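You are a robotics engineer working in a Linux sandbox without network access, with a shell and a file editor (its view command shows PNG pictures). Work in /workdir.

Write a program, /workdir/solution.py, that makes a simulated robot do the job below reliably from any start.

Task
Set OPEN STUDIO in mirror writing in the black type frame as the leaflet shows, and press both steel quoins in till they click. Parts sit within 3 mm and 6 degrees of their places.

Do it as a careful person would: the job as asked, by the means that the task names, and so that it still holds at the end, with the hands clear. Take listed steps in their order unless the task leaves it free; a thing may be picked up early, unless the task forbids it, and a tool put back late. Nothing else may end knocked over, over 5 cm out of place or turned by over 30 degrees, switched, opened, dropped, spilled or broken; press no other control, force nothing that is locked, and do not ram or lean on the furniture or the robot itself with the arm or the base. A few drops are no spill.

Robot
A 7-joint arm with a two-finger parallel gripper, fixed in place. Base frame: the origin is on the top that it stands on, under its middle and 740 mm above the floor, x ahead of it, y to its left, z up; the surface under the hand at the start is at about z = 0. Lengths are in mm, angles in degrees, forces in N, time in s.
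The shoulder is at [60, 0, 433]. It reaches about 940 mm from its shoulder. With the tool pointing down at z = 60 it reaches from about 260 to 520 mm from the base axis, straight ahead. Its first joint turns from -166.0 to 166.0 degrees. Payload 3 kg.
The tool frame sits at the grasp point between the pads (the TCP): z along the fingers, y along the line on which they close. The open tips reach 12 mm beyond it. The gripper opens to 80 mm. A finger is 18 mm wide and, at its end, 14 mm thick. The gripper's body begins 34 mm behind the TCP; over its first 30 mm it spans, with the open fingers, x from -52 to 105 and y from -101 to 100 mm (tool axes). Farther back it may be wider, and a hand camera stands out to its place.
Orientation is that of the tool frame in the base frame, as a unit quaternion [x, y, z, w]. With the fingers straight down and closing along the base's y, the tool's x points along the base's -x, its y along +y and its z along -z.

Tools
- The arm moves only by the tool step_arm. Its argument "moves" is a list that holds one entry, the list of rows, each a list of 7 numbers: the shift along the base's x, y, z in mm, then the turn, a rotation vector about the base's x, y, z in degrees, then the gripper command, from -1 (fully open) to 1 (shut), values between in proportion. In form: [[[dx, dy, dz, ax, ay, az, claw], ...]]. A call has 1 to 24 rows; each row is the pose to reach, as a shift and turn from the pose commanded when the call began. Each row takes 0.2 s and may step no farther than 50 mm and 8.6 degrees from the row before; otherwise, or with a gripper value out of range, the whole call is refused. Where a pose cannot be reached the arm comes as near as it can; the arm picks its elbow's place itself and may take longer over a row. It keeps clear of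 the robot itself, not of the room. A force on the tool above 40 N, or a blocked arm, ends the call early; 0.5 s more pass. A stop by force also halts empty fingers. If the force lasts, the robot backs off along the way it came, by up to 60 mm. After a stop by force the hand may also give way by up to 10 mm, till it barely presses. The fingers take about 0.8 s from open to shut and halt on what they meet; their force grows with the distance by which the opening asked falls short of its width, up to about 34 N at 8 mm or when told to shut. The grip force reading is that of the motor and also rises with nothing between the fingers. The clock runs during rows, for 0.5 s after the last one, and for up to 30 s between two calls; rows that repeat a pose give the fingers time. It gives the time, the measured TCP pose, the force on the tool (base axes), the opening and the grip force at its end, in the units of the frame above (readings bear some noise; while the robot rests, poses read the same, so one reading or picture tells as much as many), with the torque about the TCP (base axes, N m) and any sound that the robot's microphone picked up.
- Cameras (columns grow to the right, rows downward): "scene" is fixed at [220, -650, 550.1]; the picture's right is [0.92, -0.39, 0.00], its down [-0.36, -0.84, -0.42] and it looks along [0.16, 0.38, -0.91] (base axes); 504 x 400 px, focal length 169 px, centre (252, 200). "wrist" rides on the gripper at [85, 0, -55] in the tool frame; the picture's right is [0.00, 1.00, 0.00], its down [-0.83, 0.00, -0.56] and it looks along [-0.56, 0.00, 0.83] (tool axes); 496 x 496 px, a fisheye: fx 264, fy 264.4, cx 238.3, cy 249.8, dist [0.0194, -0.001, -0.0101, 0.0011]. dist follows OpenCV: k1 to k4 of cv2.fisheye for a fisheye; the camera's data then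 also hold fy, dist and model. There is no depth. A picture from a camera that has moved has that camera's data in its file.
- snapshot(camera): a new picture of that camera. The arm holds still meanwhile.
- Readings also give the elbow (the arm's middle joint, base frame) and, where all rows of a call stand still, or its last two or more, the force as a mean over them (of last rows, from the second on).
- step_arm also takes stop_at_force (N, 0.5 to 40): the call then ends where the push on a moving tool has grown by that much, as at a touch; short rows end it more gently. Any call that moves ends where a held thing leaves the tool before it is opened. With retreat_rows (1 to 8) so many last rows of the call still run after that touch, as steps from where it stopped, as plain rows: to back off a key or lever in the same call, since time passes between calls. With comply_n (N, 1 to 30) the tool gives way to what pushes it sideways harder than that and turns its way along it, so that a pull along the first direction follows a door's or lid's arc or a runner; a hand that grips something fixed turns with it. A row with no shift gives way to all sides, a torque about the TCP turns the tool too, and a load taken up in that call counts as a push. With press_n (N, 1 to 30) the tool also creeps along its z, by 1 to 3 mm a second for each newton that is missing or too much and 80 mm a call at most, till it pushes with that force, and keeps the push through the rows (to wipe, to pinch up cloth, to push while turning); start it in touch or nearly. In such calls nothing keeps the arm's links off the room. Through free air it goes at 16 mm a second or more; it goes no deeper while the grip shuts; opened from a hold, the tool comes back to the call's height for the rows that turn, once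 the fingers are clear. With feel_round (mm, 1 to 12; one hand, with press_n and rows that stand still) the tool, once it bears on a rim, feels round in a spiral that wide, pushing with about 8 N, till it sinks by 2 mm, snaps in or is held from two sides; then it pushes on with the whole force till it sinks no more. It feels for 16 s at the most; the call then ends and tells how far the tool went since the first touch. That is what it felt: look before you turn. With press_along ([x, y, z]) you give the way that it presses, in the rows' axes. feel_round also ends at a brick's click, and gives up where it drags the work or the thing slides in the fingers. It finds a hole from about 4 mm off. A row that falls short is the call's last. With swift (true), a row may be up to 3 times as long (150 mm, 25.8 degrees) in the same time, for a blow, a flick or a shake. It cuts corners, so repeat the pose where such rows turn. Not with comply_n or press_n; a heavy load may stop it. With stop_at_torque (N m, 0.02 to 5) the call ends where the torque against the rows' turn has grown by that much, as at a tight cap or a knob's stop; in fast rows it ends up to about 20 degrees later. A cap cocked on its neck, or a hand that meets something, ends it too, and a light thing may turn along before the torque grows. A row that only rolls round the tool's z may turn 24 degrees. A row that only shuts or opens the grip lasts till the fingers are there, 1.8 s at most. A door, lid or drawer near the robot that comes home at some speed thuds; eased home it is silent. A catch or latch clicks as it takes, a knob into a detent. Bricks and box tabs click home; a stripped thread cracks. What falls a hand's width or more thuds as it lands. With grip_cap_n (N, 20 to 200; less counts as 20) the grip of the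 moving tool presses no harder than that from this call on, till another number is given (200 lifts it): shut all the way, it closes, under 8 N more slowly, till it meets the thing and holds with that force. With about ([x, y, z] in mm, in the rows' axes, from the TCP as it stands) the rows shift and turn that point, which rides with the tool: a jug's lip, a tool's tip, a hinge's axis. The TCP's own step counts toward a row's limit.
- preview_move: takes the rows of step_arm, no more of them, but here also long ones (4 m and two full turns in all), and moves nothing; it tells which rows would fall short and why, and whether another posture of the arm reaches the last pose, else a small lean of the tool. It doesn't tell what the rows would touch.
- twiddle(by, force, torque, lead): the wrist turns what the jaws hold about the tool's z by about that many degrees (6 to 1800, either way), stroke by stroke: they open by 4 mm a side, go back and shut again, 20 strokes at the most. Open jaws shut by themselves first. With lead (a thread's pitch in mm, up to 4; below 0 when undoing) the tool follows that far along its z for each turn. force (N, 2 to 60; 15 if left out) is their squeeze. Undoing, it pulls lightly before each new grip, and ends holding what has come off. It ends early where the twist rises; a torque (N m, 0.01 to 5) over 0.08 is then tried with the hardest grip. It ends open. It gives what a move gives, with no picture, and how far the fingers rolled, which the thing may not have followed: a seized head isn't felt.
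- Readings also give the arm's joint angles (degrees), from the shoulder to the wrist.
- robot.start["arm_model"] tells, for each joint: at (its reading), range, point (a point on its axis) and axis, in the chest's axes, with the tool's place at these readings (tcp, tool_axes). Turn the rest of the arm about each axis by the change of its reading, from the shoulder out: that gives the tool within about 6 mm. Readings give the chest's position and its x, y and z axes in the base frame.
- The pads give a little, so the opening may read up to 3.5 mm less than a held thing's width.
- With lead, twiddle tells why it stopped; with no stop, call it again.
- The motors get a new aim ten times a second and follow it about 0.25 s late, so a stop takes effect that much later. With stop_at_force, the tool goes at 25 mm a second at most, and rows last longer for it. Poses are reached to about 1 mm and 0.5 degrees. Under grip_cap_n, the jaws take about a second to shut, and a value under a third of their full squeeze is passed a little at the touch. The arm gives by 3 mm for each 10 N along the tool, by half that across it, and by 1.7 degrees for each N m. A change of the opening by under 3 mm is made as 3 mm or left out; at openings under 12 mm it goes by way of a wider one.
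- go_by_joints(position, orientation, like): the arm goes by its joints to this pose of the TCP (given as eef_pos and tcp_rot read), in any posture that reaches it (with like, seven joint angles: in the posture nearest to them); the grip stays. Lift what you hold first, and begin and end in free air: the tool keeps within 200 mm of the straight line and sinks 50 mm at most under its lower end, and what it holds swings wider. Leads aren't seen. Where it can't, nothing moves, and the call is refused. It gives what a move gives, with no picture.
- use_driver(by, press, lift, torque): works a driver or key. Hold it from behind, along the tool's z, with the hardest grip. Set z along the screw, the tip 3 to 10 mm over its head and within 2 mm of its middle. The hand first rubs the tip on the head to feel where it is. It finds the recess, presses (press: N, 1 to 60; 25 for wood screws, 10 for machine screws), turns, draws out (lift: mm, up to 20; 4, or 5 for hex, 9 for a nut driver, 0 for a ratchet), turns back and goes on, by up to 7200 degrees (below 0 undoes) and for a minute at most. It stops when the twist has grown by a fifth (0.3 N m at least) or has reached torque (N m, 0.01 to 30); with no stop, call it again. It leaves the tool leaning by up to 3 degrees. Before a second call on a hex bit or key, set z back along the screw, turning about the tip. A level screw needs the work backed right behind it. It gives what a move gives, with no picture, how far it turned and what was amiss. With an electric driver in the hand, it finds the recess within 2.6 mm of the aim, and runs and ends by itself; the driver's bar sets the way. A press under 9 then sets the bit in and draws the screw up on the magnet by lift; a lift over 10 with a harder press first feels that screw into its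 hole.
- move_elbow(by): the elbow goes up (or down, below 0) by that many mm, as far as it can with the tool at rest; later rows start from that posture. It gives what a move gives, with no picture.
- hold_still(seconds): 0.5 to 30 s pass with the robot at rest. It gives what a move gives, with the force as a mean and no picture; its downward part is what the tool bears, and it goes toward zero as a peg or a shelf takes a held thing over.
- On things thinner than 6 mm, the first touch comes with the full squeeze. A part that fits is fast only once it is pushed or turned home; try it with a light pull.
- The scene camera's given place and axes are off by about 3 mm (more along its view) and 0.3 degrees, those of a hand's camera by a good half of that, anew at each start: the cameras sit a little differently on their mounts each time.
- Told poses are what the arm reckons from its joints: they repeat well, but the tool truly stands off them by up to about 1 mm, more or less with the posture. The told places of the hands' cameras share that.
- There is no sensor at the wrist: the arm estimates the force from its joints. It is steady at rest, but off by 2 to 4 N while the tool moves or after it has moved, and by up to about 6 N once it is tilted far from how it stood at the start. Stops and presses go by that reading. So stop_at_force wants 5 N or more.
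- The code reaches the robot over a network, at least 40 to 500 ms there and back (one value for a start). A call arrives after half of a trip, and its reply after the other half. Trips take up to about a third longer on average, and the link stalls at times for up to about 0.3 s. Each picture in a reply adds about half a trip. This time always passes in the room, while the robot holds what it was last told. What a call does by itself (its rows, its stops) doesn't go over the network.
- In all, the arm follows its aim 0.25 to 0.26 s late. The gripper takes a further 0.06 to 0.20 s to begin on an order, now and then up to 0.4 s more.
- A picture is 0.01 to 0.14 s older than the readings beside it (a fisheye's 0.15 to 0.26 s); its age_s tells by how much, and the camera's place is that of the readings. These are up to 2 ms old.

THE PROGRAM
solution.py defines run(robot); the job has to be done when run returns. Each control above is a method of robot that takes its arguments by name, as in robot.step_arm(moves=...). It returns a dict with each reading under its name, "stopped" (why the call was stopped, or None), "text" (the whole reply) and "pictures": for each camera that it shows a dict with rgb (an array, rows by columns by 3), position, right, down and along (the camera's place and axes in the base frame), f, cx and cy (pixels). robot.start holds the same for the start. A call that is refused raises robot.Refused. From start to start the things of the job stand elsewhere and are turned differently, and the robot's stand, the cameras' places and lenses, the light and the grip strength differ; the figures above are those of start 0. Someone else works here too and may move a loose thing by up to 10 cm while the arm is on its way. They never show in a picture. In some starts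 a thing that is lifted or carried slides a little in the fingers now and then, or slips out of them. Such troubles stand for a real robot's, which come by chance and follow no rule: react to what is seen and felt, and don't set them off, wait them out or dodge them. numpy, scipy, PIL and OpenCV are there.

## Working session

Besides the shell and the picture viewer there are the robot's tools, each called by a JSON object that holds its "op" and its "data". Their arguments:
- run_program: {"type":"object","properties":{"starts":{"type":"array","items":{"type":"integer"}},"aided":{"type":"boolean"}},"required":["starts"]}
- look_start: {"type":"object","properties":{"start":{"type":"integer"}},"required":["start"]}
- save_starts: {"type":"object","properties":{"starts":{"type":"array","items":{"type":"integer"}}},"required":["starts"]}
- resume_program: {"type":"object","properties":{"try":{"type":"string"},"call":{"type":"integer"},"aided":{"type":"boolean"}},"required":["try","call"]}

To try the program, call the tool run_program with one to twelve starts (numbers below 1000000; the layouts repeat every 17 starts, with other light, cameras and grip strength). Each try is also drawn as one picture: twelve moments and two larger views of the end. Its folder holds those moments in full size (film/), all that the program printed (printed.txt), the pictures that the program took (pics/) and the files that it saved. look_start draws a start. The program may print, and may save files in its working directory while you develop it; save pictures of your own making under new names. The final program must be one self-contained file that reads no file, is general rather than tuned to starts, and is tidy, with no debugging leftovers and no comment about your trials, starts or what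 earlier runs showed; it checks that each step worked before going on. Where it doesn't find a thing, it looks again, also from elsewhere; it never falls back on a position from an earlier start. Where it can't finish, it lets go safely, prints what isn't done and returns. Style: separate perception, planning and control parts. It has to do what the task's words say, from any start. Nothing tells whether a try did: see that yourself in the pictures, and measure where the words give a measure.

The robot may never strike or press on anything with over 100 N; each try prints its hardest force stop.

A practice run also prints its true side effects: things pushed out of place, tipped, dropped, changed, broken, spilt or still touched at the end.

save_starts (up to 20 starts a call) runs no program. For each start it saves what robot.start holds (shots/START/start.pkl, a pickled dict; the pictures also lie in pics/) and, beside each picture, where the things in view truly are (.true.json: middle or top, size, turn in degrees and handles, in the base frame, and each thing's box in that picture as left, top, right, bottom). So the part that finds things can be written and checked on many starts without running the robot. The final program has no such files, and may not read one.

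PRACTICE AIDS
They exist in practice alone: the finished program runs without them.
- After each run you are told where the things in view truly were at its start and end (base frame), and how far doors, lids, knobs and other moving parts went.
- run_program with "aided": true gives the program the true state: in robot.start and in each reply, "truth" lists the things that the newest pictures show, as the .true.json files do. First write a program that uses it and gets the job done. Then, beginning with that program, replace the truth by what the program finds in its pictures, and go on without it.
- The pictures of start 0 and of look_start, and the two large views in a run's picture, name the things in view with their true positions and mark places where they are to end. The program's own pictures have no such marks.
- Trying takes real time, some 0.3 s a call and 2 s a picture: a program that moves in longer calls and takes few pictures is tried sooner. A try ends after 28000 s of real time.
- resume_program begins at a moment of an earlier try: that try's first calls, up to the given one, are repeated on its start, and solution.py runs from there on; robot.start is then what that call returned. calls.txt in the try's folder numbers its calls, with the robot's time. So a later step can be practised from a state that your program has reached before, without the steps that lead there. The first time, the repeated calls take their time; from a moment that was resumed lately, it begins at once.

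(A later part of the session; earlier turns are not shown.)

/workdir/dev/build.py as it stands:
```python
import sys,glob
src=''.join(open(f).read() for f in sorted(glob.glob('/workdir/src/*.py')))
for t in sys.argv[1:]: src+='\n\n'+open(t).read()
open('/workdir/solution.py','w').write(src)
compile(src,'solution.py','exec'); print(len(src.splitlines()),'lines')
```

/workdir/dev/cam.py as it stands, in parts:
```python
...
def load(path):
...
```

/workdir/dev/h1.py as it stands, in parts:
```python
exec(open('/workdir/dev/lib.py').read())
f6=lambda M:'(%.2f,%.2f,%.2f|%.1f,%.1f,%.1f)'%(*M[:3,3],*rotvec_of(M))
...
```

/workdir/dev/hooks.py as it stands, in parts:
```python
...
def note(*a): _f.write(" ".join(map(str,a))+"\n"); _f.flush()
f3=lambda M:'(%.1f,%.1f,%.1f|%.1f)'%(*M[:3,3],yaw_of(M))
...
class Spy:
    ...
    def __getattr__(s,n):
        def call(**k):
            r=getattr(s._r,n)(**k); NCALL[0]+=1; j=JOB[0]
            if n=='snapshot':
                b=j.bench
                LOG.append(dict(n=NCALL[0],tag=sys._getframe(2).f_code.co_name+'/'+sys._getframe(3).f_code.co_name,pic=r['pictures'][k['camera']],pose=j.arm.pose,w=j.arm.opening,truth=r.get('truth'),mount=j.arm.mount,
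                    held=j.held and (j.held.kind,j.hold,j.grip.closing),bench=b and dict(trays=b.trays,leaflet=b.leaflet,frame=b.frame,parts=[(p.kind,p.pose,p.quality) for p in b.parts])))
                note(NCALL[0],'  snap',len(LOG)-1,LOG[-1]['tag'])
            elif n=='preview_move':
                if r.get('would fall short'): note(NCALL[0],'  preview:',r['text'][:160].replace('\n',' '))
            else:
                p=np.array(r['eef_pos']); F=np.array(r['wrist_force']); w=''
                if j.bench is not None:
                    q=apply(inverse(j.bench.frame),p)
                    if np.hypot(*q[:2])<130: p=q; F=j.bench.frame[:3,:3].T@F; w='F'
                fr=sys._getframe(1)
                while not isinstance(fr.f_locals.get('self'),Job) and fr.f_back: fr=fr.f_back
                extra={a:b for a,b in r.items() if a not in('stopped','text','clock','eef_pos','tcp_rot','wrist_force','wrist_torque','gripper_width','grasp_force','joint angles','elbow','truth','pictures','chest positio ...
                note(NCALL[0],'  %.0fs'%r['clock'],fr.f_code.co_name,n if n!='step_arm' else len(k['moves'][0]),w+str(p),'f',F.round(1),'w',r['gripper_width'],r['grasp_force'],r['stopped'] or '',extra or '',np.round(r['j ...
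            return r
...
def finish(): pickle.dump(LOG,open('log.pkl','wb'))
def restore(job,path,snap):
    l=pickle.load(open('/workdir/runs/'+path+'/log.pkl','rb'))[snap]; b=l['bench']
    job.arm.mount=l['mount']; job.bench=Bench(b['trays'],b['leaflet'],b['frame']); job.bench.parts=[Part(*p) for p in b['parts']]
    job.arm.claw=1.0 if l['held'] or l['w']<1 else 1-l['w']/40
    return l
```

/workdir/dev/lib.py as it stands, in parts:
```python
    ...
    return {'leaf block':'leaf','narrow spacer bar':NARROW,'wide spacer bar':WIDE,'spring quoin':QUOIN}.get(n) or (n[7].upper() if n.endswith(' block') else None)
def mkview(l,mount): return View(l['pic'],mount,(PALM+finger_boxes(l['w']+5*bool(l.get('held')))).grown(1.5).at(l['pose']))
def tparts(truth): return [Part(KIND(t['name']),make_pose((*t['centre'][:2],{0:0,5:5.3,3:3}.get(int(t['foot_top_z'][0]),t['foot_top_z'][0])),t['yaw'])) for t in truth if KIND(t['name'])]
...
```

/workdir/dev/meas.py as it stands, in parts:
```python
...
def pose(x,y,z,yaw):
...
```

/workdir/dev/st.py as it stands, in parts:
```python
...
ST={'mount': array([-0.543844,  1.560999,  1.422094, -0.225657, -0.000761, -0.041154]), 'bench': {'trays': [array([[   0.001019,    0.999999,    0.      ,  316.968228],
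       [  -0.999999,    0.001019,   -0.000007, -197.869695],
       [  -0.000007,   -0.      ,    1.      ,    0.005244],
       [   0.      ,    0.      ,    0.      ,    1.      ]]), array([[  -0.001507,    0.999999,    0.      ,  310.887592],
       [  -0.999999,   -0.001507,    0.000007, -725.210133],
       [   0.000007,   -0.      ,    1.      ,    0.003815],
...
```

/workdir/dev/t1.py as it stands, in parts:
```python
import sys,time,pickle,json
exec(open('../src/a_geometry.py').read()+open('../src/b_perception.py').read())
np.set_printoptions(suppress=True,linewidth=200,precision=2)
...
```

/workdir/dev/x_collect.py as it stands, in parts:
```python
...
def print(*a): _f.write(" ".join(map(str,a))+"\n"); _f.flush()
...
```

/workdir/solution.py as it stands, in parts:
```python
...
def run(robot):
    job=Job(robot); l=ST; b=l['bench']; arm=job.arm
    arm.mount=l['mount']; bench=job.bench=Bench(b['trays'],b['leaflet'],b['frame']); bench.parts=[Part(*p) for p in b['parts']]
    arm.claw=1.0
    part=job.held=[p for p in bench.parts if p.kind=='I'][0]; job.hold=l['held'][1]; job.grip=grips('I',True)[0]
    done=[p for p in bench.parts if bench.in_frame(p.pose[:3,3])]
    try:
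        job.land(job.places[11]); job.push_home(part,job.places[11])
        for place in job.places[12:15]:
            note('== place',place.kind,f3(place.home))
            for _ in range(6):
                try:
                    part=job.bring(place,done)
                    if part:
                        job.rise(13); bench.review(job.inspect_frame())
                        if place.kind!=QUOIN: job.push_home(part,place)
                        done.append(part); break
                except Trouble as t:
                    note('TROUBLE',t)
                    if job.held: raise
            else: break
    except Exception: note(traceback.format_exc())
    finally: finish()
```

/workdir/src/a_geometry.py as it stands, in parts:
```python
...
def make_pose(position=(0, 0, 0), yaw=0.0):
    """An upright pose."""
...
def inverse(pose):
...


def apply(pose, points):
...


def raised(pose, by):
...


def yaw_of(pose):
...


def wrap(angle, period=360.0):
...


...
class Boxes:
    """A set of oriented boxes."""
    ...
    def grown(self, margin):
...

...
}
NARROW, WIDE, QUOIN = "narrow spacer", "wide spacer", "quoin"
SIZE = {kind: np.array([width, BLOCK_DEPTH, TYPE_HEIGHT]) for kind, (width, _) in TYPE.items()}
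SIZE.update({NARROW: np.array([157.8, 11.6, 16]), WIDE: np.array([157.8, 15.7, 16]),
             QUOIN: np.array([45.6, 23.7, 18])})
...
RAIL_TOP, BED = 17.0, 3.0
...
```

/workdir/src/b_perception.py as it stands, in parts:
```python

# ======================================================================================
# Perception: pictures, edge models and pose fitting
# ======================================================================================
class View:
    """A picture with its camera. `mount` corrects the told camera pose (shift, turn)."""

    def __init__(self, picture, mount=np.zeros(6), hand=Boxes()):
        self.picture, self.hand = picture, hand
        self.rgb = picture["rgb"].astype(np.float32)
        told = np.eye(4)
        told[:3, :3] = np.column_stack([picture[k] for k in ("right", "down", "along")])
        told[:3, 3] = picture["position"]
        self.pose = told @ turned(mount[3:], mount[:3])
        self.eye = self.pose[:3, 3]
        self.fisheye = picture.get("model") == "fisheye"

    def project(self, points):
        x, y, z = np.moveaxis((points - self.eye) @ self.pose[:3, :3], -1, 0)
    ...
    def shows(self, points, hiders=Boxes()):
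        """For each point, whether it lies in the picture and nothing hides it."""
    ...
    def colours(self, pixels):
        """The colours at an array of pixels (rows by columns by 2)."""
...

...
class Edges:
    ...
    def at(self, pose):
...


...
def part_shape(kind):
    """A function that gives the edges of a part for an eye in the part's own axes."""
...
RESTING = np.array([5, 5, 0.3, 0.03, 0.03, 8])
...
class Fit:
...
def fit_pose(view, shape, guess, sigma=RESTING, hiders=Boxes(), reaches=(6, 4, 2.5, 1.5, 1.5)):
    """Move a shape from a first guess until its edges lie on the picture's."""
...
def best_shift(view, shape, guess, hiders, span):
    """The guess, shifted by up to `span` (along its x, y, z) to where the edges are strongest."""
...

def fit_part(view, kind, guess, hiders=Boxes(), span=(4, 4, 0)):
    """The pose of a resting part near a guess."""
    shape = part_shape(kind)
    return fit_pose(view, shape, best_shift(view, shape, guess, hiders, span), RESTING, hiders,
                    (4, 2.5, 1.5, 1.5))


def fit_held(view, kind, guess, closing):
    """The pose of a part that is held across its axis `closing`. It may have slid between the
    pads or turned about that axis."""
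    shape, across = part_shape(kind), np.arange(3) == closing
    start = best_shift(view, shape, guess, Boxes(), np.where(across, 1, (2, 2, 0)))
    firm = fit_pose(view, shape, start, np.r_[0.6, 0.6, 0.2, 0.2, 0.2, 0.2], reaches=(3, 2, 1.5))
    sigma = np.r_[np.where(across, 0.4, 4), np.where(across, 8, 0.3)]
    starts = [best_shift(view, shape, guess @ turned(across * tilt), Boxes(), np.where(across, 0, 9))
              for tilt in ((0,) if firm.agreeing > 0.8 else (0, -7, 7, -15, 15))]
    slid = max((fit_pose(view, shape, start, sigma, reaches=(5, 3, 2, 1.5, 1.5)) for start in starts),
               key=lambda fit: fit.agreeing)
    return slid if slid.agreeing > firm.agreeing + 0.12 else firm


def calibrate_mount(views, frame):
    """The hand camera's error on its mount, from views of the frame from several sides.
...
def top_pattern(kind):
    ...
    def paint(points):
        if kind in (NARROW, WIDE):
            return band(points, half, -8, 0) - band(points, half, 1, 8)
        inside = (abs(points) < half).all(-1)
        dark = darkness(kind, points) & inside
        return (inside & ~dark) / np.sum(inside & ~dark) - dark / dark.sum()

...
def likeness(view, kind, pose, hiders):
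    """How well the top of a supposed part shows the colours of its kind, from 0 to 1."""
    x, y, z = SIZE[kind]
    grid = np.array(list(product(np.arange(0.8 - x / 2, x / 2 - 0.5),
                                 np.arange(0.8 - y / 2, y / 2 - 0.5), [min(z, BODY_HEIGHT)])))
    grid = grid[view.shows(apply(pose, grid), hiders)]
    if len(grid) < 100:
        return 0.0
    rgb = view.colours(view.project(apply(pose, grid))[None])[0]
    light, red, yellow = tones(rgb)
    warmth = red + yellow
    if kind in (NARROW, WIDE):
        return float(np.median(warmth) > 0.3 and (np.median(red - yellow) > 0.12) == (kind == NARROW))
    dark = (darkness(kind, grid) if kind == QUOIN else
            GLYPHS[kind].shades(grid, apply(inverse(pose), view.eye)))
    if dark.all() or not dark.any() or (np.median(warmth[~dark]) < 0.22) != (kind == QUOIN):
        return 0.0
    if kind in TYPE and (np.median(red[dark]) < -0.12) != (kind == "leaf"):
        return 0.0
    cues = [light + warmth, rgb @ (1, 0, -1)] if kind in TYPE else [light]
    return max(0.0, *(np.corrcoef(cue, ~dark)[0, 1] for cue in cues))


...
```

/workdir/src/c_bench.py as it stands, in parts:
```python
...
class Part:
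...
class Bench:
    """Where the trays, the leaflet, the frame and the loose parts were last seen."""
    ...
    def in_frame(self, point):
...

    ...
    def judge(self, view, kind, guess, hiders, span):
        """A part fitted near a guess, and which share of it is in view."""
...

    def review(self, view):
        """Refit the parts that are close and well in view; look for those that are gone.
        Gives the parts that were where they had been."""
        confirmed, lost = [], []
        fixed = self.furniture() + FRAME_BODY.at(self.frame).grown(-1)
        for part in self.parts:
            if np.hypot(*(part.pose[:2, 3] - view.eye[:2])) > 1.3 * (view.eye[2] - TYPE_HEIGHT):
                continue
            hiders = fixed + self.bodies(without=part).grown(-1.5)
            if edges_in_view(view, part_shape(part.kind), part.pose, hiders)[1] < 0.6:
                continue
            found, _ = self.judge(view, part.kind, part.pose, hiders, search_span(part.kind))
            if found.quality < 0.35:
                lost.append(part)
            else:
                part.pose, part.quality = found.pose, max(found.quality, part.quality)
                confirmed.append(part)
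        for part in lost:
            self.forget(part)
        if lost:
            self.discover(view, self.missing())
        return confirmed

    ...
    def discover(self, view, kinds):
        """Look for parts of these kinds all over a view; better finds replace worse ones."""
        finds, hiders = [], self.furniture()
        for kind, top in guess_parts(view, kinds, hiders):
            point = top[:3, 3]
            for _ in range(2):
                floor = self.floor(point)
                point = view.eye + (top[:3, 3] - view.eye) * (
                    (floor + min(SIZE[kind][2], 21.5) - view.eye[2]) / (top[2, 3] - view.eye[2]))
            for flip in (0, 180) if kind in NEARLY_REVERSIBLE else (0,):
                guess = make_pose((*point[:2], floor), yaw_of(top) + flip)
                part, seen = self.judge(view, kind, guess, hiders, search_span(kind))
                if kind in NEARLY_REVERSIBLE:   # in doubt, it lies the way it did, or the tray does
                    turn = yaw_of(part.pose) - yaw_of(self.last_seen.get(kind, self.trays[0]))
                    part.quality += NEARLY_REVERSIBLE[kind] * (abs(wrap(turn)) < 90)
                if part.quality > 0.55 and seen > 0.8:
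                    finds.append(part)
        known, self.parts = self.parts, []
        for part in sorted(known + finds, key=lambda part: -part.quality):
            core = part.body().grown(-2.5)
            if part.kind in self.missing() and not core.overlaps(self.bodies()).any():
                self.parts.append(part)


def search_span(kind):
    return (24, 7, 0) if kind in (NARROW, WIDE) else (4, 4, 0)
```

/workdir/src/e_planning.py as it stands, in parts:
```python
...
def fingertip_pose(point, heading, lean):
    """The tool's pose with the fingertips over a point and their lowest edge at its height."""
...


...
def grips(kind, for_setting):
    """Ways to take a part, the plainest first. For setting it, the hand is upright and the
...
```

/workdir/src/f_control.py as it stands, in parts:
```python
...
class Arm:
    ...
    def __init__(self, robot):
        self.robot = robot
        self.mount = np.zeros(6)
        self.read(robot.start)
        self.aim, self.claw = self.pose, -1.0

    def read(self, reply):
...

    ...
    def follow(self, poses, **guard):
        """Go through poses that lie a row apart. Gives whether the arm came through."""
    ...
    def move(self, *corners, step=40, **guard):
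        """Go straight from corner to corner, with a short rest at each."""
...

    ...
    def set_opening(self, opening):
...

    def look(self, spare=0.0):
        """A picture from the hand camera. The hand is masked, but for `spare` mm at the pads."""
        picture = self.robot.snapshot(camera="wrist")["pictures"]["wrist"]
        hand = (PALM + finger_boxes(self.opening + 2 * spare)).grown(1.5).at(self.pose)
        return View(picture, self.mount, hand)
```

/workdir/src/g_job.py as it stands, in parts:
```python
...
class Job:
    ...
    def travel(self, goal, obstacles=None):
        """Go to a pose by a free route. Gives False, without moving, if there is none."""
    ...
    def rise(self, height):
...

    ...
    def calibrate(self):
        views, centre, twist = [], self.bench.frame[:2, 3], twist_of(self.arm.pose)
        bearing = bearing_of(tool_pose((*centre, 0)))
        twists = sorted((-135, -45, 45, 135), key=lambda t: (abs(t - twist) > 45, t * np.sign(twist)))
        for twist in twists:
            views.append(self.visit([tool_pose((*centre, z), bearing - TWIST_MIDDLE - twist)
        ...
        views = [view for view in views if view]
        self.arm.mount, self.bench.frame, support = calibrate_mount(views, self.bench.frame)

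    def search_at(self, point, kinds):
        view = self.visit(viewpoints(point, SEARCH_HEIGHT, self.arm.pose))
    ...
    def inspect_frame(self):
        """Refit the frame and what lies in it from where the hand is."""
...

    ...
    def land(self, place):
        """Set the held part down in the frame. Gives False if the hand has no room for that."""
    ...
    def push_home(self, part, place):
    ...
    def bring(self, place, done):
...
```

```bash
cd /workdir && python3 - <<'EOF'
p='src/b_perception.py'; s=open(p).read()
s=s.replace('''    """A picture with its camera. `mount` corrects the told camera pose (shift, turn)."""

    def __init__(self, picture, mount=np.zeros(6), hand=Boxes()):
        self.picture, self.hand = picture, hand
        self.rgb = picture["rgb"].astype(np.float32)
''','''    """A picture with its camera. `mount` corrects the told camera pose (shift, turn), `gain`
    its colour cast; `hand` is the part of the robot that is in the way."""

    def __init__(self, picture, mount=np.zeros(6), hand=Boxes(), gain=np.ones(3)):
        self.picture, self.hand = picture, hand
        self.rgb = (picture["rgb"] * gain).astype(np.float32)
''')
s=s.replace('''# ======================================================================================
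# Perception: finding things without''','''def balance_white(views, frame):
    """The gains that make the frame's bed grey."""
    bed = apply(frame, list(product(range(-60, 61, 10), range(-40, 51, 10), [BED])))
    colour = np.median(np.vstack([v.colours(v.project(bed)[None])[0][v.shows(bed)] for v in views]), 0)
    return colour.mean() / colour


# ======================================================================================
# Perception: finding things without''')
s=s.replace("np.median(warmth) > 0.3 and (np.median(red - yellow) > 0.12)","np.median(warmth) > 0.2 and (np.median(red - yellow) > 0.15)")
s=s.replace("(np.median(warmth[~dark]) < 0.22)","(np.median(warmth[~dark]) < 0.14)").replace("(np.median(red[dark]) < -0.12)","(np.median(red[dark]) < -0.1)")
a=s.index("def fit_part"); b=s.index("def fit_held")
s=s[:a]+'''def fit_part(view, kind, guess, hiders=Boxes(), span=(4, 4, 0)):
    """The pose of a resting part near a guess."""
    shape, best = part_shape(kind), Fit(guess)
    for turn in (0, -2.5, 2.5) if kind in SPACERS else (0,):
        if best.support < 0.7:
            start = best_shift(view, shape, guess @ make_pose(yaw=turn), hiders, span)
            fit = fit_pose(view, shape, start, RESTING, hiders, (4, 2.5, 1.5, 1.5))
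            best = max(fit, best, key=lambda f: f.support)
    return best


'''+s[b:]
s=s.replace("in (NARROW, WIDE)","in SPACERS")
open(p,'w').write(s)
p='src/a_geometry.py'; s=open(p).read()
s=s.replace('''NARROW, WIDE, QUOIN = "narrow spacer", "wide spacer", "quoin"
''','''NARROW, WIDE, QUOIN = "narrow spacer", "wide spacer", "quoin"
SPACERS = (NARROW, WIDE)
''')
open(p,'w').write(s)
p='src/e_planning.py'; s=open(p).read(); s=s.replace("in (NARROW, WIDE)","in SPACERS"); open(p,'w').write(s)
p='src/c_bench.py'; s=open(p).read()
s=s.replace("found, _ = self.judge(view, part.kind, part.pose, hiders, search_span(part.kind))","found, _ = self.judge(view, part.kind, part.pose, hiders, (4, 4, 0))")
s=s.replace("part, seen = self.judge(view, kind, guess, hiders, search_span(kind))","span = (24, 7, 0) if kind in SPACERS else (4, 4, 0)\n                part, seen = self.judge(view, kind, guess, hiders, span)")
s=s[:s.index("\n\ndef search_span")]
open(p,'w').write(s)
p='src/f_control.py'; s=open(p).read()
s=s.replace("self.mount = np.zeros(6)\n","self.mount, self.gain = np.zeros(6), np.ones(3)\n").replace("View(picture, self.mount, hand)","View(picture, self.mount, hand, self.gain)")
open(p,'w').write(s)
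p='src/g_job.py'; s=open(p).read()
s=s.replace("calibrate_mount(views, self.bench.frame)\n","calibrate_mount(views, self.bench.frame)\n        self.arm.gain = balance_white(views, self.bench.frame)\n")
open(p,'w').write(s)
p='dev/lib.py'; s=open(p).read()
s=s.replace(".grown(1.5).at(l['pose']))",".grown(1.5).at(l['pose']),l.get('gain',np.ones(3)))")
s+="search_span=lambda k:(4,4,0)\n"
open(p,'w').write(s)
p='dev/hooks.py'; s=open(p).read()
s=s.replace("mount=j.arm.mount,","mount=j.arm.mount,gain=j.arm.gain,")
open(p,'w').write(s)
EOF
cat > dev/mkst.py <<'EOF'
# mkst run snap -> dev/st.py
import pickle,sys,numpy as np
l=pickle.load(open(sys.argv[1]+'/log.pkl','rb'))[int(sys.argv[2])]
st={k:l[k] for k in('mount','bench','held','w','gain') if k in l}
np.set_printoptions(threshold=100000,precision=6,suppress=True)
open('/workdir/dev/st.py','w').write('from numpy import array,float32\nST='+repr(st).replace('np.float64','float')+'\n'); print('call',l['n'])
EOF
python3 dev/mkst.py runs/011_start0 2
cat > dev/x2.py <<'EOF'
def run(robot):
    job=Job(robot); l=ST; b=l['bench']; arm=job.arm
    arm.mount=l['mount']; arm.gain=np.array([.96,.99,1.05]); bench=job.bench=Bench(b['trays'],b['leaflet'],b['frame']); bench.parts=[Part(*p) for p in b['parts']]
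    arm.claw=1-l['w']/40
    done=[p for p in bench.parts if bench.in_frame(p.pose[:3,3])]
    try:
        for place in job.places[12:15]:
            note('== place',place.kind,f3(place.home))
            for _ in range(6):
                try:
                    part=job.bring(place,done)
                    if part:
                        job.rise(13); bench.review(job.inspect_frame())
                        if place.kind!=QUOIN: job.push_home(part,place)
                        done.append(part); break
                except Trouble as t:
                    note('TROUBLE',t)
                    if job.held: raise
            else: break
    except Exception: note(traceback.format_exc())
    finally: finish()
EOF
python3 dev/build.py dev/hooks.py dev/st.py dev/x2.py
```

```text
call 23
1642 lines
```

{"op": "resume_program", "data": {"try": "runs/009_start0", "call": 500, "aided": true}}

```text
start 0: the program ran to its end; ended at 730 s after 19 calls; force stops 0; side effects: tf second is still touched; picture: runs/012_start0/film.png
truly, at the start (base frame, mm): type frame middle [311.0, -456.0, 9.0], turned -89.0 degrees; leaf block middle [321.0, -280.0, 17.0], turned -90.0 degrees; letter o block middle [321.0, -200.0, 17.0], turned -91.0 degrees; letter p block middle [241.0, -201.0, 17.0], turned -94.0 degrees; letter e block middle [401.0, -280.0, 17.0], turned -86.0 degrees; letter n block middle [401.0, -200.0, 17.0], turned -95.0 degrees; leaf block middle [230.0, -640.0, 17.0], turned -90.0 degrees; letter s block middle [241.0, -281.0, 17.0], turned -86.0 degrees; letter t block middle [321.0, -120.0, 17.0], turned -94.0 degrees; letter u block middle [105.0, -710.0, 12.0], turned 114.0 degrees; letter d block middle [401.0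, -120.0, 17.0], turned -89.0 degrees; letter i block middle [165.0, -210.0, 12.0], turned 157.0 degrees; letter o block middle [230.0, -760.0, 17.0], turned -91.0 degrees; narrow spacer bar middle [295.0, -705.0, 13.0], turned -90.0 degrees; wide spacer bar middle [345.0, -705.0, 13.0], turned -90.0 degrees; spring quoin middle [400.0, -650.0, 14.0], turned -90.0 degrees
truly, at the end (base frame, mm): type frame middle [311.0, -456.0, 9.0], turned -89.0 degrees; leaf block middle [360.0, -525.0, 15.0], turned -89.0 degrees; letter o block middle [360.0, -497.0, 15.0], turned -89.0 degrees; letter p block middle [359.0, -468.0, 15.0], turned -89.0 degrees; letter e block middle [359.0, -445.0, 15.0], turned -89.0 degrees; letter n block middle [359.0, -417.0, 15.0], turned -89.0 degrees; leaf block middle [358.0, -388.0, 15.0], turned -89.0 degrees; letter s block middle [306.0, -523.0, 15.0], turned -89.0 degrees; letter t block middle [305.0, -497.0, 15.0], turned -89.0 degrees; letter u block middle [305.0, -471.0, 15.0], turned -89.0 degrees; letter d block middle [305.0, -440.0, 15.0], turned -89.0 degrees; letter i block middle [286.0, -395.0, 10.0], turned 63.0 degrees; letter o block middle [285.0, -394.0, 60.0], turned -89.0 degrees; narrow spacer bar middle [332.0, -456.0, 11.0], turned -89.0 degrees; wide spacer bar middle [345.0, -705.0, 13.0], turned -90.0 degrees; spring quoin middle [400.0, -650.0, 14.0], turned -90.0 degrees
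```

```bash
cd /workdir && python3 dev/mkst.py runs/009_start0 46 && python3 - <<'EOF'
s=open('dev/x2.py').read()
s=s.replace("    arm.claw=1-l['w']/40\n","    arm.claw=1.0\n    part=job.held=[p for p in bench.parts if p.kind=='I'][0]; job.hold=l['held'][1]; job.grip=grips('I',True)[0]\n")
s=s.replace("    try:\n        for place","    try:\n        job.land(job.places[11]); job.push_home(part,job.places[11])\n        for place")
s=s.replace("    except Exception: note","""        arm.set_opening(0); q=bench.frame@job.places[14].home
        top=q@fingertip_pose((0,0,18),round(wrap(yaw_of(inverse(q)@arm.pose)-180)/90)*90,0)
        job.travel(raised(top,20)); arm.move(raised(top,6),step=3,stop_at_force=8)
        for z in range(5,-14,-1):
            ok=arm.move(raised(top,z),step=2); arm.follow([arm.aim]*2); note(z,arm.reply['text'][-200:].replace('\\n',' ') if z in(5,) else '')
            if not ok or arm.reply['wrist_force'][2]>32: break
        job.rise(50); bench.review(job.inspect_frame())
    except Exception: note""")
open('dev/x2.py','w').write(s)
EOF
python3 dev/build.py dev/hooks.py dev/st.py dev/x2.py
```

```text
call 501
1654 lines
```

{"op": "resume_program", "data": {"try": "runs/009_start0", "call": 500, "aided": true}}

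```text
start 0: the program ran to its end; ended at 963 s after 203 calls; force stops 0; side effects: none; picture: runs/013_start0/film.png
truly, at the start (base frame, mm): type frame middle [311.0, -456.0, 9.0], turned -89.0 degrees; leaf block middle [321.0, -280.0, 17.0], turned -90.0 degrees; letter o block middle [321.0, -200.0, 17.0], turned -91.0 degrees; letter p block middle [241.0, -201.0, 17.0], turned -94.0 degrees; letter e block middle [401.0, -280.0, 17.0], turned -86.0 degrees; letter n block middle [401.0, -200.0, 17.0], turned -95.0 degrees; leaf block middle [230.0, -640.0, 17.0], turned -90.0 degrees; letter s block middle [241.0, -281.0, 17.0], turned -86.0 degrees; letter t block middle [321.0, -120.0, 17.0], turned -94.0 degrees; letter u block middle [105.0, -710.0, 12.0], turned 114.0 degrees; letter d block middle [401.0, -120.0, 17.0], turned -89.0 degrees; letter i block middle [165.0, -210.0, 12.0], turned 157.0 degrees; letter o block middle [230.0, -760.0, 17.0], turned -91.0 degrees; narrow spacer bar middle [295.0, -705.0, 13.0], turned -90.0 degrees; wide spacer bar middle [345.0, -705.0, 13.0], turned -90.0 degrees; spring quoin middle [400.0, -650.0, 14.0], turned -90.0 degrees
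truly, at the end (base frame, mm): type frame middle [311.0, -457.0, 9.0], turned -89.0 degrees; leaf block middle [360.0, -525.0, 15.0], turned -89.0 degrees; letter o block middle [360.0, -497.0, 15.0], turned -89.0 degrees; letter p block middle [359.0, -468.0, 15.0], turned -89.0 degrees; letter e block middle [359.0, -445.0, 15.0], turned -89.0 degrees; letter n block middle [359.0, -417.0, 15.0], turned -89.0 degrees; leaf block middle [358.0, -388.0, 15.0], turned -89.0 degrees; letter s block middle [306.0, -523.0, 15.0], turned -89.0 degrees; letter t block middle [305.0, -497.0, 15.0], turned -89.0 degrees; letter u block middle [304.0, -471.0, 15.0], turned -89.0 degrees; letter d block middle [304.0, -441.0, 15.0], turned -89.0 degrees; letter i block middle [305.0, -419.0, 15.0], turned 91.0 degrees; letter o block middle [304.0, -394.0, 15.0], turned -89.0 degrees; narrow spacer bar middle [332.0, -456.0, 11.0], turned -89.0 degrees; wide spacer bar middle [275.0, -458.0, 11.0], turned -89.0 degrees; spring quoin middle [256.0, -497.0, 13.0], turned -89.0 degrees
```

```bash
cd /workdir; sed -n '/== place O/,$p' runs/013_start0/dev.txt | cut -c1-210
```

```text
== place O (-61.0,-5.9,3.0|0.0)
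19   729s take 2 F[-38.33 -42.35  75.43] f [-0.6  0.   0.8] w 56.2 0.1  {'mean force': [0.01, 0.72, 0.72]} 
21   732s travel 10 [ 229.9 -759.    72.1] f [-0.3 -1.4  0.4] w 56.2 0.1   [-69  68 -10  71  10  28  11]
22   733s travel move_elbow [ 230.7 -758.8   72.6] f [-0.6 -0.7  0.2] w 56.2 0.1  {'out of reach, approached as far as the arm can': 'row 1'} [-69  68 -10  71  10  28  11]
23   snap 2 take/bring
   review O(-0.4,0.2,0.1|0.1)
24   734s take 3 [ 230.3 -759.5   57.7] f [-1.  -0.3  1.3] w 56.2 0.1   
25   737s take 9 [ 230.7 -759.2   27.7] f [-1.2  0.1  0.4] w 56.2 0.1   
26   739s take 2 [ 230.7 -759.2   27.6] f [-1.4 -0.1  0.6] w 41.4 34.1  {'mean force': [-1.29, 0.04, 0.57]} 
27   741s take 7 [ 230.6 -759.9   60. ] f [-0.6  0.1 -0.3] w 41.4 34.0   
29   745s travel 16 F[-63.52 -25.71  56.63] f [0.7 0.3 0.2] w 41.4 34.0   [-46  40  -6 144  20 -17  19]
30   746s travel move_elbow F[-63.22 -25.72  56.73] f [0.7 0.2 0.3] w 41.4 33.9  {'out of reach, approached as far as the arm can': 'row 1'} [-46  40  -6 144  20 -17  19]
31   snap 3 inspect_frame/land
   frame moved (0.1,0.0,0.0|-0.0)
   held O (-0.08,0.34,0.12|-0.0,-0.1,0.0) agree 0.76 seen 1.00
32   748s land 2 F[-65.56 -25.13  52.73] f [ 1.  -1.   0.5] w 41.4 33.7   
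33   749s lower 6 F[-65.26 -25.03  41.13] f [ 0.1 -2.3  1. ] w 41.4 34.3   
34   751s land 5 F[-62.96 -25.16  40.53] f [ 1.2 -0.6  0.5] w 41.4 33.9   
35   752s land 3 F[-64.16 -25.54  40.63] f [0.6 0.6 1.2] w 41.4 33.5   
36   754s lower 7 F[-64.06 -25.24  25.83] f [ 1.2 -0.6  0.2] w 41.4 34.3   
37   756s lower 2 F[-63.96 -25.14  25.33] f [ 0.6 -0.7  1.4] w 41.4 33.9   
38   757s let_go 2 F[-63.76 -25.24  25.13] f [ 0.5 -1.2  0.3] w 48.3 0.1  {'mean force': [-0.93, -0.58, 0.58]} 
39   758s rise 4 F[-64.66 -25.44  56.73] f [ 0.3 -0.5 -0.2] w 48.3 0.1   
40   759s rise 2 F[-64.75 -25.04  69.53] f [ 0.9 -0.3  0.6] w 48.3 0.0   
41   snap 4 inspect_frame/run
TROUBLE the frame is not where it was
42   761s take 2 F[-64.66 -25.14  69.53] f [ 1.  -0.3  0.5] w 48.3 0.1  {'mean force': [-0.31, -0.92, 0.56]} 
44   762s travel 3 F[-62.35 -24.67  64.23] f [ 1.3  0.4 -0.3] w 48.3 0.1   [-54  35  -3 139  17   6  16]
45   snap 5 take/bring
   review leF(-68.7,47.5,2.9|0.2) OF(-62.8,-25.2,2.7|0.1) IF(-38.8,-6.3,2.9|0.4)
46   764s take 3 F[-62.66 -25.36  48.33] f [-0.1 -0.8  1.5] w 48.3 0.0   
47   766s take 9 F[-62.16 -25.16  18.43] f [-0.2  0.6  1.1] w 48.3 0.0   
48   768s take 2 F[-62.16 -25.16  18.43] f [0.5 0.3 0.9] w 42.2 33.6  {'mean force': [0.29, -0.3, 1.05]} 
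49   770s take 7 F[-63.16 -25.16  50.33] f [ 0.4 -0.3  0.8] w 42.2 34.0   
51   771s travel 2 F[-59.85 -24.9   51.23] f [-1.1  0.2  0.2] w 42.2 33.7   [-54  37  -3 138  17   5  16]
52   snap 6 inspect_frame/land
   frame moved (-0.2,-0.2,0.0|-0.1)
   held O (0.97,0.41,0.28|-0.0,-0.1,0.0) agree 0.92 seen 1.00
53   773s land 2 F[-63.61 -24.54  46.43] f [ 0.1 -0.4  0.5] w 42.2 33.8   
54   774s lower 6 F[-63.32 -25.14  34.53] f [0.1 1.4 1.4] w 42.2 33.8   
55   776s land 5 F[-61.02 -24.76  34.23] f [ 0.3 -0.1  0.7] w 42.2 33.9   
56   778s land 3 F[-62.12 -25.35  34.23] f [-0.2  0.4  1. ] w 42.2 33.7   
57   780s lower 7 F[-62.32 -24.74  19.43] f [ 0.4 -0.3  1.4] w 42.2 33.5   
58   781s lower 2 F[-62.42 -24.54  18.53] f [ 0.8 -0.4  1.9] w 42.2 33.9   
59   782s let_go 2 F[-62.72 -25.04  18.53] f [0.2 0.1 1.1] w 47.9 0.0  {'mean force': [0.15, -0.5, 1.29]} 
60   783s rise 4 F[-62.92 -25.44  49.73] f [-0.1  1.1  0.5] w 47.9 0.1   
61   784s rise 2 F[-62.51 -24.95  63.53] f [-1.3  0.5 -0.7] w 47.9 0.1   
62   snap 7 inspect_frame/run
TROUBLE the frame is not where it was
63   786s take 2 F[-62.52 -25.05  63.33] f [-1.2  0.4 -0.6] w 47.9 0.0  {'mean force': [0.59, 1.18, -0.51]} 
65   787s travel 2 F[-62.   -24.06  63.13] f [0.2 0.5 0.4] w 47.9 0.0   [-53  35  -3 139  18   6  16]
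66   snap 8 take/bring
   review leF(-67.8,48.5,3.0|0.3) OF(-62.4,-24.6,3.0|0.1) IF(-37.4,-5.6,3.1|0.4)
67   789s take 3 F[-62.51 -24.65  48.53] f [-0.3  0.3  1.5] w 47.9 0.0   
68   791s take 9 F[-62.32 -25.04  18.83] f [-1.   0.5  2.9] w 47.9 0.0   
69   793s take 2 F[-62.32 -25.04  18.83] f [-0.9  0.3  2.5] w 42.2 34.3  {'mean force': [0.26, 0.66, 2.39]} 
70   795s take 7 F[-62.61 -24.75  50.03] f [0.5 1.2 0.2] w 42.2 34.2   
72   796s travel 2 F[-60.71 -24.27  51.23] f [-0.  -0.5  0.7] w 42.2 34.1   [-55  37  -2 138  18   5  15]
73   snap 9 inspect_frame/land
   frame moved (-0.2,0.0,-0.0|0.1)
   held O (-0.05,-0.04,0.31|-0.1,-0.1,0.1) agree 0.93 seen 1.00
74   797s land 2 F[-63.   -24.72  46.53] f [0.4 0.1 2.1] w 42.2 34.1   
75   799s lower 6 F[-63.39 -24.11  34.73] f [ 0.8 -0.5  0.7] w 42.2 33.9   
76   801s land 6 F[-60.2  -24.55  34.43] f [-0.8 -0.3  0.6] w 42.2 33.7   
77   802s land 3 F[-62.   -24.63  34.33] f [-0.6  0.8  0. ] w 42.2 34.2   
78   804s lower 7 F[-61.91 -24.82  19.43] f [0.3 1.1 0.3] w 42.2 34.3   
79   805s lower 2 F[-61.7  -24.73  19.03] f [-0.5  0.8  3.3] w 42.2 34.4   
80   807s let_go 2 F[-62.   -24.42  18.83] f [-1.   0.6  1.1] w 47.9 0.1  {'mean force': [0.65, 0.75, 1.52]} 
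81   808s rise 4 F[-62.6  -24.72  50.73] f [-0.4  0.4  0.5] w 47.9 0.1   
82   809s rise 2 F[-62.2  -24.93  63.83] f [-0.6  1.4  1. ] w 47.9 0.0   
83   snap 10 inspect_frame/run
   frame moved (0.2,0.1,-0.0|-0.2)
   review leF(-68.3,47.9,3.2|0.3) OF(-62.5,-24.5,3.0|0.1) IF(-37.6,-6.0,3.2|-0.1)
84   811s push_home 2 F[-62.34 -25.28  63.75] f [-0.6  1.4  1.1] w 0.0 18.2  {'mean force': [1.27, 0.73, 0.99]} 
86   812s travel 2 F[-62.91 -61.48  62.04] f [-0.2  0.3 -0.6] w 0.0 18.8   [-59  34  -2 142  18   4  11]
87   815s push_home 9 F[-61.71 -61.38  29.94] f [-0.  -0.1  1.3] w 0.0 18.5   
88   817s push_home 8 F[-62.23 -43.18  29.94] f [-0.  -0.8  0.6] w 0.0 18.3   
89   819s push_home 6 F[-62.2  -40.48  30.84] f [-0.4 -1.5  1.3] w 0.0 18.3   
90   820s push_home 2 F[-63.01 -41.67  31.14] f [0.5 0.5 0.7] w 0.0 18.7   
91   822s rise 5 F[-62.61 -41.99  75.54] f [0.1 0.8 0.5] w 0.0 18.4   
92   snap 11 inspect_frame/push_home
   frame moved (0.6,-0.3,0.0|0.1)
   review leF(-68.4,48.2,3.2|0.1) NF(-38.4,48.5,3.1|-0.1) OF(-62.8,-5.9,3.2|0.1) IF(-37.8,-5.9,3.2|-0.2) DF(-16.3,-6.0,3.0|0.1)
== place wide spacer (0.0,-34.7,3.0|0.0)
93   824s take 2 F[-63.22 -41.62  75.32] f [0.2 1.1 0.5] w 30.0 0.0  {'mean force': [1.07, -0.09, 0.46]} 
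95   826s travel 9 [ 346.2 -705.    73.4] f [-0.1  0.   0.8] w 30.0 0.0   [-62  70  -9  60  11  50  18]
96   snap 12 take/bring
   review wi(-1.0,0.8,0.4|0.1) qu(0.2,0.6,-0.0|-0.6) qu(0.7,0.2,0.1|0.1)
97   828s take 3 [ 345.3 -706.4   58.9] f [ 0.8 -0.6  1.4] w 30.0 0.0   
98   830s take 9 [ 345.2 -706.6   28.9] f [0.2 0.4 0.5] w 30.0 0.0   
99   832s take 2 [ 345.3 -706.6   28.9] f [0.4 0.7 0.4] w 14.8 33.6  {'mean force': [0.48, 0.64, 0.6]} 
100   834s take 7 [ 345.5 -706.4   60.4] f [0.8 1.1 0.5] w 14.8 34.4   
102   837s travel 12 F[ -0.06 -37.42  58.32] f [0.2 0.2 0.9] w 14.8 34.1   [-58  39  -4 130  15  11  13]
103   838s travel move_elbow F[  0.24 -37.42  58.32] f [0.3 0.1 0.9] w 14.8 33.9  {'out of reach, approached as far as the arm can': 'row 1'} [-58  39  -4 130  15  11  13]
104   snap 13 inspect_frame/land
   frame moved (-0.5,0.6,0.0|0.0)
   held wide spacer (-1.03,0.13,0.27|-0.0,-0.2,0.2) agree 0.88 seen 0.95
105   840s land 2 F[  1.75 -38.2   53.7 ] f [-0.3 -0.1  0.5] w 14.8 34.2   
106   842s lower 7 F[  2.15 -37.7   39.1 ] f [-1.3  0.   2.2] w 14.8 33.9   
107   843s let_go 2 F[  2.25 -37.8   38.6 ] f [-0.  -0.3  1.2] w 21.7 0.0  {'mean force': [-0.12, 0.8, 1.91]} 
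108   844s rise 4 F[  1.86 -37.81  70.6 ] f [0.4 0.4 0.5] w 21.7 0.0   
109   846s rise 2 F[  1.75 -38.61  83.5 ] f [0.1 0.4 1. ] w 21.7 0.0   
110   snap 14 inspect_frame/run
   frame moved (0.2,-0.0,0.1|0.0)
   review wiF(0.4,-38.0,2.8|-0.6) naF(0.3,21.9,3.2|-0.8) PF(13.4,49.0,2.6|0.3) OF(41.9,48.5,3.4|0.3) leF(-68.3,48.2,3.3|0.3) TF(42.1,-6.8,2.6|-0.5) NF(-38.4,48.4,3.2|0.0) OF(-62.6,-5.9,3.3|-0.0) IF(-38.0,-5.9,3
111   848s push_home 2 F[  1.53 -38.5   83.43] f [0.1 0.7 1. ] w 0.0 25.9  {'mean force': [0.53, 0.03, 0.9]} 
113   851s travel 14 F[  0.08 -56.47  49.93] f [1.5 0.9 0.8] w 0.0 26.4   [-75  40   5 130 -19  11 -53]
114   852s travel move_elbow F[ -0.02 -56.57  49.93] f [1.4 1.1 0.7] w 0.0 26.3  {'out of reach, approached as far as the arm can': 'row 1'} [-75  40   5 130 -19  11 -53]
115   855s push_home 9 F[  0.67 -56.47  18.73] f [-0.7  0.9  2.4] w 0.0 26.6   
116   856s push_home 2 F[  0.59 -55.07  18.53] f [-0.6  1.1  1.4] w 0.0 26.6 stopped in row 2: the force on the tool changed by as much as was asked; the commanded pose now lies on the row's line, as far along 
117   857s push_home 2 F[  0.76 -57.37  18.63] f [-0.1  0.5  1.7] w 0.0 26.4   
118   859s rise 5 F[  0.56 -57.98  63.43] f [0.3 0.3 0.8] w 0.0 26.4   
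119   snap 15 inspect_frame/push_home
   frame moved (-0.2,0.4,-0.0|0.0)
   review wiF(0.6,-37.9,3.2|-0.5)
== place quoin (38.8,-55.7,3.0|0.0)
120   861s take 2 F[  0.78 -58.27  63.48] f [0.3 0.2 1. ] w 60.0 0.1  {'mean force': [0.08, -0.29, 0.96]} 
122   863s travel 8 [ 399.8 -650.7   70.3] f [0.5 0.2 0.5] w 60.0 0.1   [-69  65  10  72 -12  44 -56]
123   864s travel move_elbow [ 399.8 -650.8   70.8] f [ 0.1 -0.9  0. ] w 60.0 0.0  {'out of reach, approached as far as the arm can': 'row 1'} [-69  65  10  72 -12  44 -56]
124   snap 16 take/bring
   review leF(68.5,47.8,3.1|-0.4) qu(0.0,-0.0,0.1|0.6) qu(-0.1,0.3,0.0|0.1)
125   866s take 3 [ 399.9 -651.1   55.5] f [-0.2  0.2  0. ] w 60.0 0.1   
126   868s take 9 [ 400.4 -651.    25.7] f [ 0.6 -0.6  1.7] w 60.0 0.1   
127   870s take 2 [ 400.3 -651.1   25.8] f [ 0.7 -1.1  1.7] w 45.6 33.8  {'mean force': [0.66, -0.82, 1.78]} 
128   872s take 7 [ 399.9 -650.3   57.5] f [-0.9  0.8 -1.4] w 45.6 33.7   
130   875s travel 10 F[ 39.11 -56.31  55.47] f [-0.8  0.3 -0.1] w 45.6 34.1   [-78  42   7 123 -18  16 -56]
131   876s travel move_elbow F[ 39.11 -56.11  55.37] f [-0.9  0.4 -0.2] w 45.6 33.9  {'out of reach, approached as far as the arm can': 'row 1'} [-78  42   7 123 -18  16 -56]
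132   snap 17 inspect_frame/land
   frame moved (0.1,-0.0,-0.0|0.0)
   held quoin (0.92,-0.13,0.10|0.2,0.0,-0.0) agree 0.94 seen 0.92
134   879s travel 8 [ 281.4 -663.9   57.5] f [ 0.   0.7 -0.3] w 45.6 33.9   [-79  60   9  83 -14  38 -64]
135   880s travel move_elbow [ 281.1 -663.8   57.6] f [-0.4  0.6 -0.1] w 45.6 33.9  {'out of reach, approached as far as the arm can': 'row 1'} [-79  60   9  83 -14  38 -64]
136   883s put_aside 12 [ 281.5 -664.2   25.8] f [0.1 0.5 0.7] w 45.6 34.0   
137   884s let_go 2 [ 281.5 -664.1   25.7] f [0.  0.5 0.7] w 51.7 0.0  {'mean force': [-0.06, 0.45, 0.74]} 
138   886s rise 5 [ 281.  -663.9   70. ] f [1.4 0.7 0.6] w 51.7 0.2   
139   887s take 2 [ 281.1 -663.9   69.9] f [1.2 0.5 0.7] w 59.7 0.1  {'mean force': [1.31, 0.57, 0.65]} 
141   888s travel 2 [ 280.8 -665.6   69.9] f [0.8 0.4 0.1] w 59.7 0.0   [-80  59   9  84 -13  39 -64]
142   889s travel move_elbow [ 280.8 -665.5   69.9] f [0.8 0.5 0.2] w 59.7 0.0  {'out of reach, approached as far as the arm can': 'row 1'} [-79  59   9  84 -13  39 -64]
143   snap 18 take/bring
   review qu(-0.2,0.4,-0.0|-0.1)
144   891s take 3 [ 281.3 -664.8   55.2] f [ 0.6 -0.2  1.1] w 59.7 0.0   
145   893s take 9 [ 281.7 -665.1   25.1] f [ 0.1 -0.4  1.2] w 59.7 0.0   
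146   895s take 2 [ 281.7 -665.1   25.2] f [ 0.1 -0.4  1.4] w 45.6 34.0  {'mean force': [0.18, -0.29, 1.39]} 
147   897s take 7 [ 281.3 -665.2   57.2] f [ 0.3 -0.2 -0.1] w 45.6 34.2   
149   899s travel 8 F[ 38.77 -55.9   55.4 ] f [ 0.1  0.4 -0.5] w 45.6 33.6   [-78  42   7 123 -18  15 -57]
150   900s travel move_elbow F[ 38.97 -55.8   55.3 ] f [ 0.   0.2 -0.6] w 45.6 33.9  {'out of reach, approached as far as the arm can': 'row 1'} [-78  42   7 123 -18  15 -57]
151   snap 19 inspect_frame/land
   frame moved (-0.1,-0.2,-0.0|0.0)
   held quoin (0.79,-0.61,0.18|0.2,-0.0,-0.0) agree 0.91 seen 1.00
153   903s travel 8 [ 282.5 -665.1   56.7] f [0.4 0.6 0.6] w 45.6 34.2   [-79  61   9  83 -14  38 -64]
154   904s travel move_elbow [ 282.1 -664.9   56.6] f [0.4 0.2 0.3] w 45.6 33.8  {'out of reach, approached as far as the arm can': 'row 1'} [-79  61   9  83 -14  38 -64]
155   907s put_aside 12 [ 281.9 -664.8   25.3] f [ 0.4 -0.4  1.9] w 45.6 34.2   
156   908s let_go 2 [ 282.  -664.8   24.4] f [0.1 1.3 1.6] w 51.7 0.0  {'mean force': [0.08, 0.74, 1.79]} 
157   910s rise 5 [ 281.7 -664.7   69.6] f [ 0.3 -0.3  0.4] w 51.7 0.1   
158   911s take 2 [ 281.8 -664.6   69.5] f [ 0.3 -0.3  0.5] w 59.7 0.0  {'mean force': [0.3, -0.31, 0.36]} 
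160   913s travel 2 [ 280.7 -665.6   70.5] f [1.2 0.4 1. ] w 59.7 0.0   [-80  59  10  84 -13  39 -65]
161   914s travel move_elbow [ 280.8 -665.5   70.5] f [1.2 0.4 0.9] w 59.7 0.1  {'out of reach, approached as far as the arm can': 'row 1'} [-80  59  10  84 -13  39 -65]
162   snap 20 take/bring
   review qu(0.4,0.8,-0.0|0.1)
163   915s take 3 [ 281.5 -666.1   54.8] f [ 0.  -0.6  1.1] w 59.7 0.1   
164   918s take 9 [ 281.4 -666.2   25.1] f [1.2 1.  0.8] w 59.7 0.1   
165   920s take 2 [ 281.5 -666.1   25.2] f [0.2 0.9 1.1] w 45.6 33.9  {'mean force': [0.62, 0.81, 1.04]} 
166   922s take 7 [ 281.9 -665.7   56.9] f [-0.6  0.  -1.3] w 45.6 34.3   
168   924s travel 8 F[ 38.48 -56.56  55.24] f [0.6 1.5 0.6] w 45.6 33.6   [-78  42   7 124 -18  15 -56]
169   925s travel move_elbow F[ 38.67 -56.56  55.13] f [0.8 1.5 0.8] w 45.6 33.8  {'out of reach, approached as far as the arm can': 'row 1'} [-78  42   7 124 -18  15 -56]
170   snap 21 inspect_frame/land
   frame moved (-0.2,0.3,-0.0|-0.0)
   held quoin (0.87,1.32,-0.56|2.0,-0.2,0.3) agree 0.95 seen 1.00
171   927s land 2 F[ 38.82 -57.49  51.65] f [0.3 0.1 0.9] w 45.6 34.4   
172   930s lower 11 F[ 38.52 -56.68  24.65] f [0.8 0.1 2.8] w 45.6 34.0   
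173   931s let_go 2 F[ 38.72 -56.88  23.45] f [-0.1  0.1  1.8] w 51.7 0.0  {'mean force': [0.21, 0.05, 2.13]} 
174   932s rise 4 F[ 38.12 -57.48  55.45] f [ 0.6 -0.   0.6] w 51.7 0.0   
175   933s rise 2 F[ 38.53 -56.89  68.45] f [0.2 0.8 0.8] w 51.7 0.1   
176   snap 22 inspect_frame/run
   frame moved (0.3,0.2,-0.0|0.1)
   review wiF(0.7,-36.6,3.3|0.1) TF(40.7,-6.5,2.6|-0.0) quF(39.3,-56.1,2.9|0.4)
177   935s _run_module_as_main 2 F[ 38.19 -57.05  68.38] f [0.3 1.  0.7] w 0.0 25.1  {'mean force': [0.87, -0.25, 0.76]} 
179   937s travel 2 F[ 39.3  -55.97  53.08] f [0.8 1.3 0.9] w 0.0 24.8   [-78  43   7 123 -18  15 -57]
180   938s travel move_elbow F[ 39.2  -55.86  53.08] f [0.7 1.5 1. ] w 0.0 24.9  {'out of reach, approached as far as the arm can': 'row 1'} [-78  42   7 123 -18  15 -57]
181   940s _run_module_as_main 6 F[ 38.81 -55.46  38.78] f [0.1 0.7 1. ] w 0.0 24.7   
182   941s _run_module_as_main 2 F[ 39.01 -55.36  37.98] f [-0.1  1.2  1.2] w 0.0 24.7   
183   942s _run_module_as_main 2 F[ 39.01 -55.36  37.98] f [-0.2  1.3  1.2] w 0.0 25.2  {'mean force': [1.17, -0.01, 1.18]} 
5 13.8, -56.3] elbow: [131.9, -272.1, 598.9] joints allow a turn about the tool's z of: [230.0, -180.0] chest position: [0.0, -0.1, 432.9] chest axes: [[1.0, 0.0, 0.0], [0.0, 1.0, 0.0], [0.0, 0.0, 1.0]]
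184   943s _run_module_as_main 2 F[ 38.9  -55.76  36.98] f [ 0.3 -0.3  0.6] w 0.0 24.8   
185   944s _run_module_as_main 2 F[ 39.   -55.76  37.08] f [ 0.2 -0.4  0.7] w 0.0 24.4  {'mean force': [-0.3, -0.3, 0.7]} 
4 
186   945s _run_module_as_main 2 F[ 38.9  -55.66  35.88] f [-0.8  0.7  1.6] w 0.0 24.9   
187   946s _run_module_as_main 2 F[ 38.9  -55.66  35.88] f [-0.7  0.8  1.5] w 0.0 24.9  {'mean force': [0.76, 0.81, 1.62]} 
3 
188   947s _run_module_as_main 2 F[ 39.01 -55.26  34.88] f [-1.   0.7  0.7] w 0.0 24.6   
189   948s _run_module_as_main 2 F[ 38.91 -55.26  34.88] f [-0.8  0.7  1. ] w 0.0 24.9  {'mean force': [0.75, 0.94, 0.81]} 
2 
190   949s _run_module_as_main 2 F[ 39.01 -55.26  34.48] f [-0.1  0.7  2.8] w 0.0 24.5   
191   950s _run_module_as_main 2 F[ 39.01 -55.26  34.48] f [0.1 0.8 3.2] w 0.0 24.9  {'mean force': [0.61, -0.06, 3.15]} 
1 
192   951s _run_module_as_main 2 F[ 39.01 -55.26  34.48] f [-0.1  0.6  4. ] w 0.0 24.6   
193   952s _run_module_as_main 2 F[ 39.11 -55.26  34.48] f [-0.3  0.5  3.9] w 0.0 24.8  {'mean force': [0.64, 0.18, 4.06]} 
0 
194   954s _run_module_as_main 2 F[ 39.21 -55.16  34.48] f [-1.1  0.4  6.6] w 0.0 25.0   
195   954s _run_module_as_main 2 F[ 39.21 -55.16  34.48] f [-1.2  0.3  6.3] w 0.0 24.8  {'mean force': [0.29, 1.06, 6.48]} 
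-1 
196   956s _run_module_as_main 2 F[ 39.31 -55.16  34.38] f [-2.3 -0.3  8.9] w 0.0 25.0   
197   957s _run_module_as_main 2 F[ 39.31 -55.16  34.38] f [-2.3 -0.3  9.1] w 0.0 24.9  {'mean force': [-0.22, 2.34, 9.09]} 
-2 
198   958s _run_module_as_main 2 F[ 39.41 -55.16  34.38] f [-3.4 -0.6 11.7] w 0.0 25.2   
199   959s _run_module_as_main 2 F[ 39.41 -55.16  34.38] f [-3.4 -0.6 11.7] w 0.0 24.6  {'mean force': [-0.63, 3.43, 11.66]} 
-3 
200   960s _run_module_as_main 2 F[ 39.41 -55.06  34.38] f [-4.6 -1.1 14.2] w 0.0 25.4   
201   961s _run_module_as_main 2 F[ 39.51 -55.06  34.38] f [-4.4 -1.1 14.3] w 0.0 25.1  {'mean force': [-1.08, 4.47, 14.17]} 
-4 
202   963s rise 5 F[ 38.81 -55.66  78.68] f [0.9 0.6 1.6] w 0.0 24.4   
203   snap 23 inspect_frame/run
   frame moved (0.1,-0.5,-0.0|-0.1)
   review wiF(0.8,-36.6,3.4|0.2) quF(39.5,-55.8,3.1|0.0) DF(-15.7,-6.8,3.1|0.0)
```

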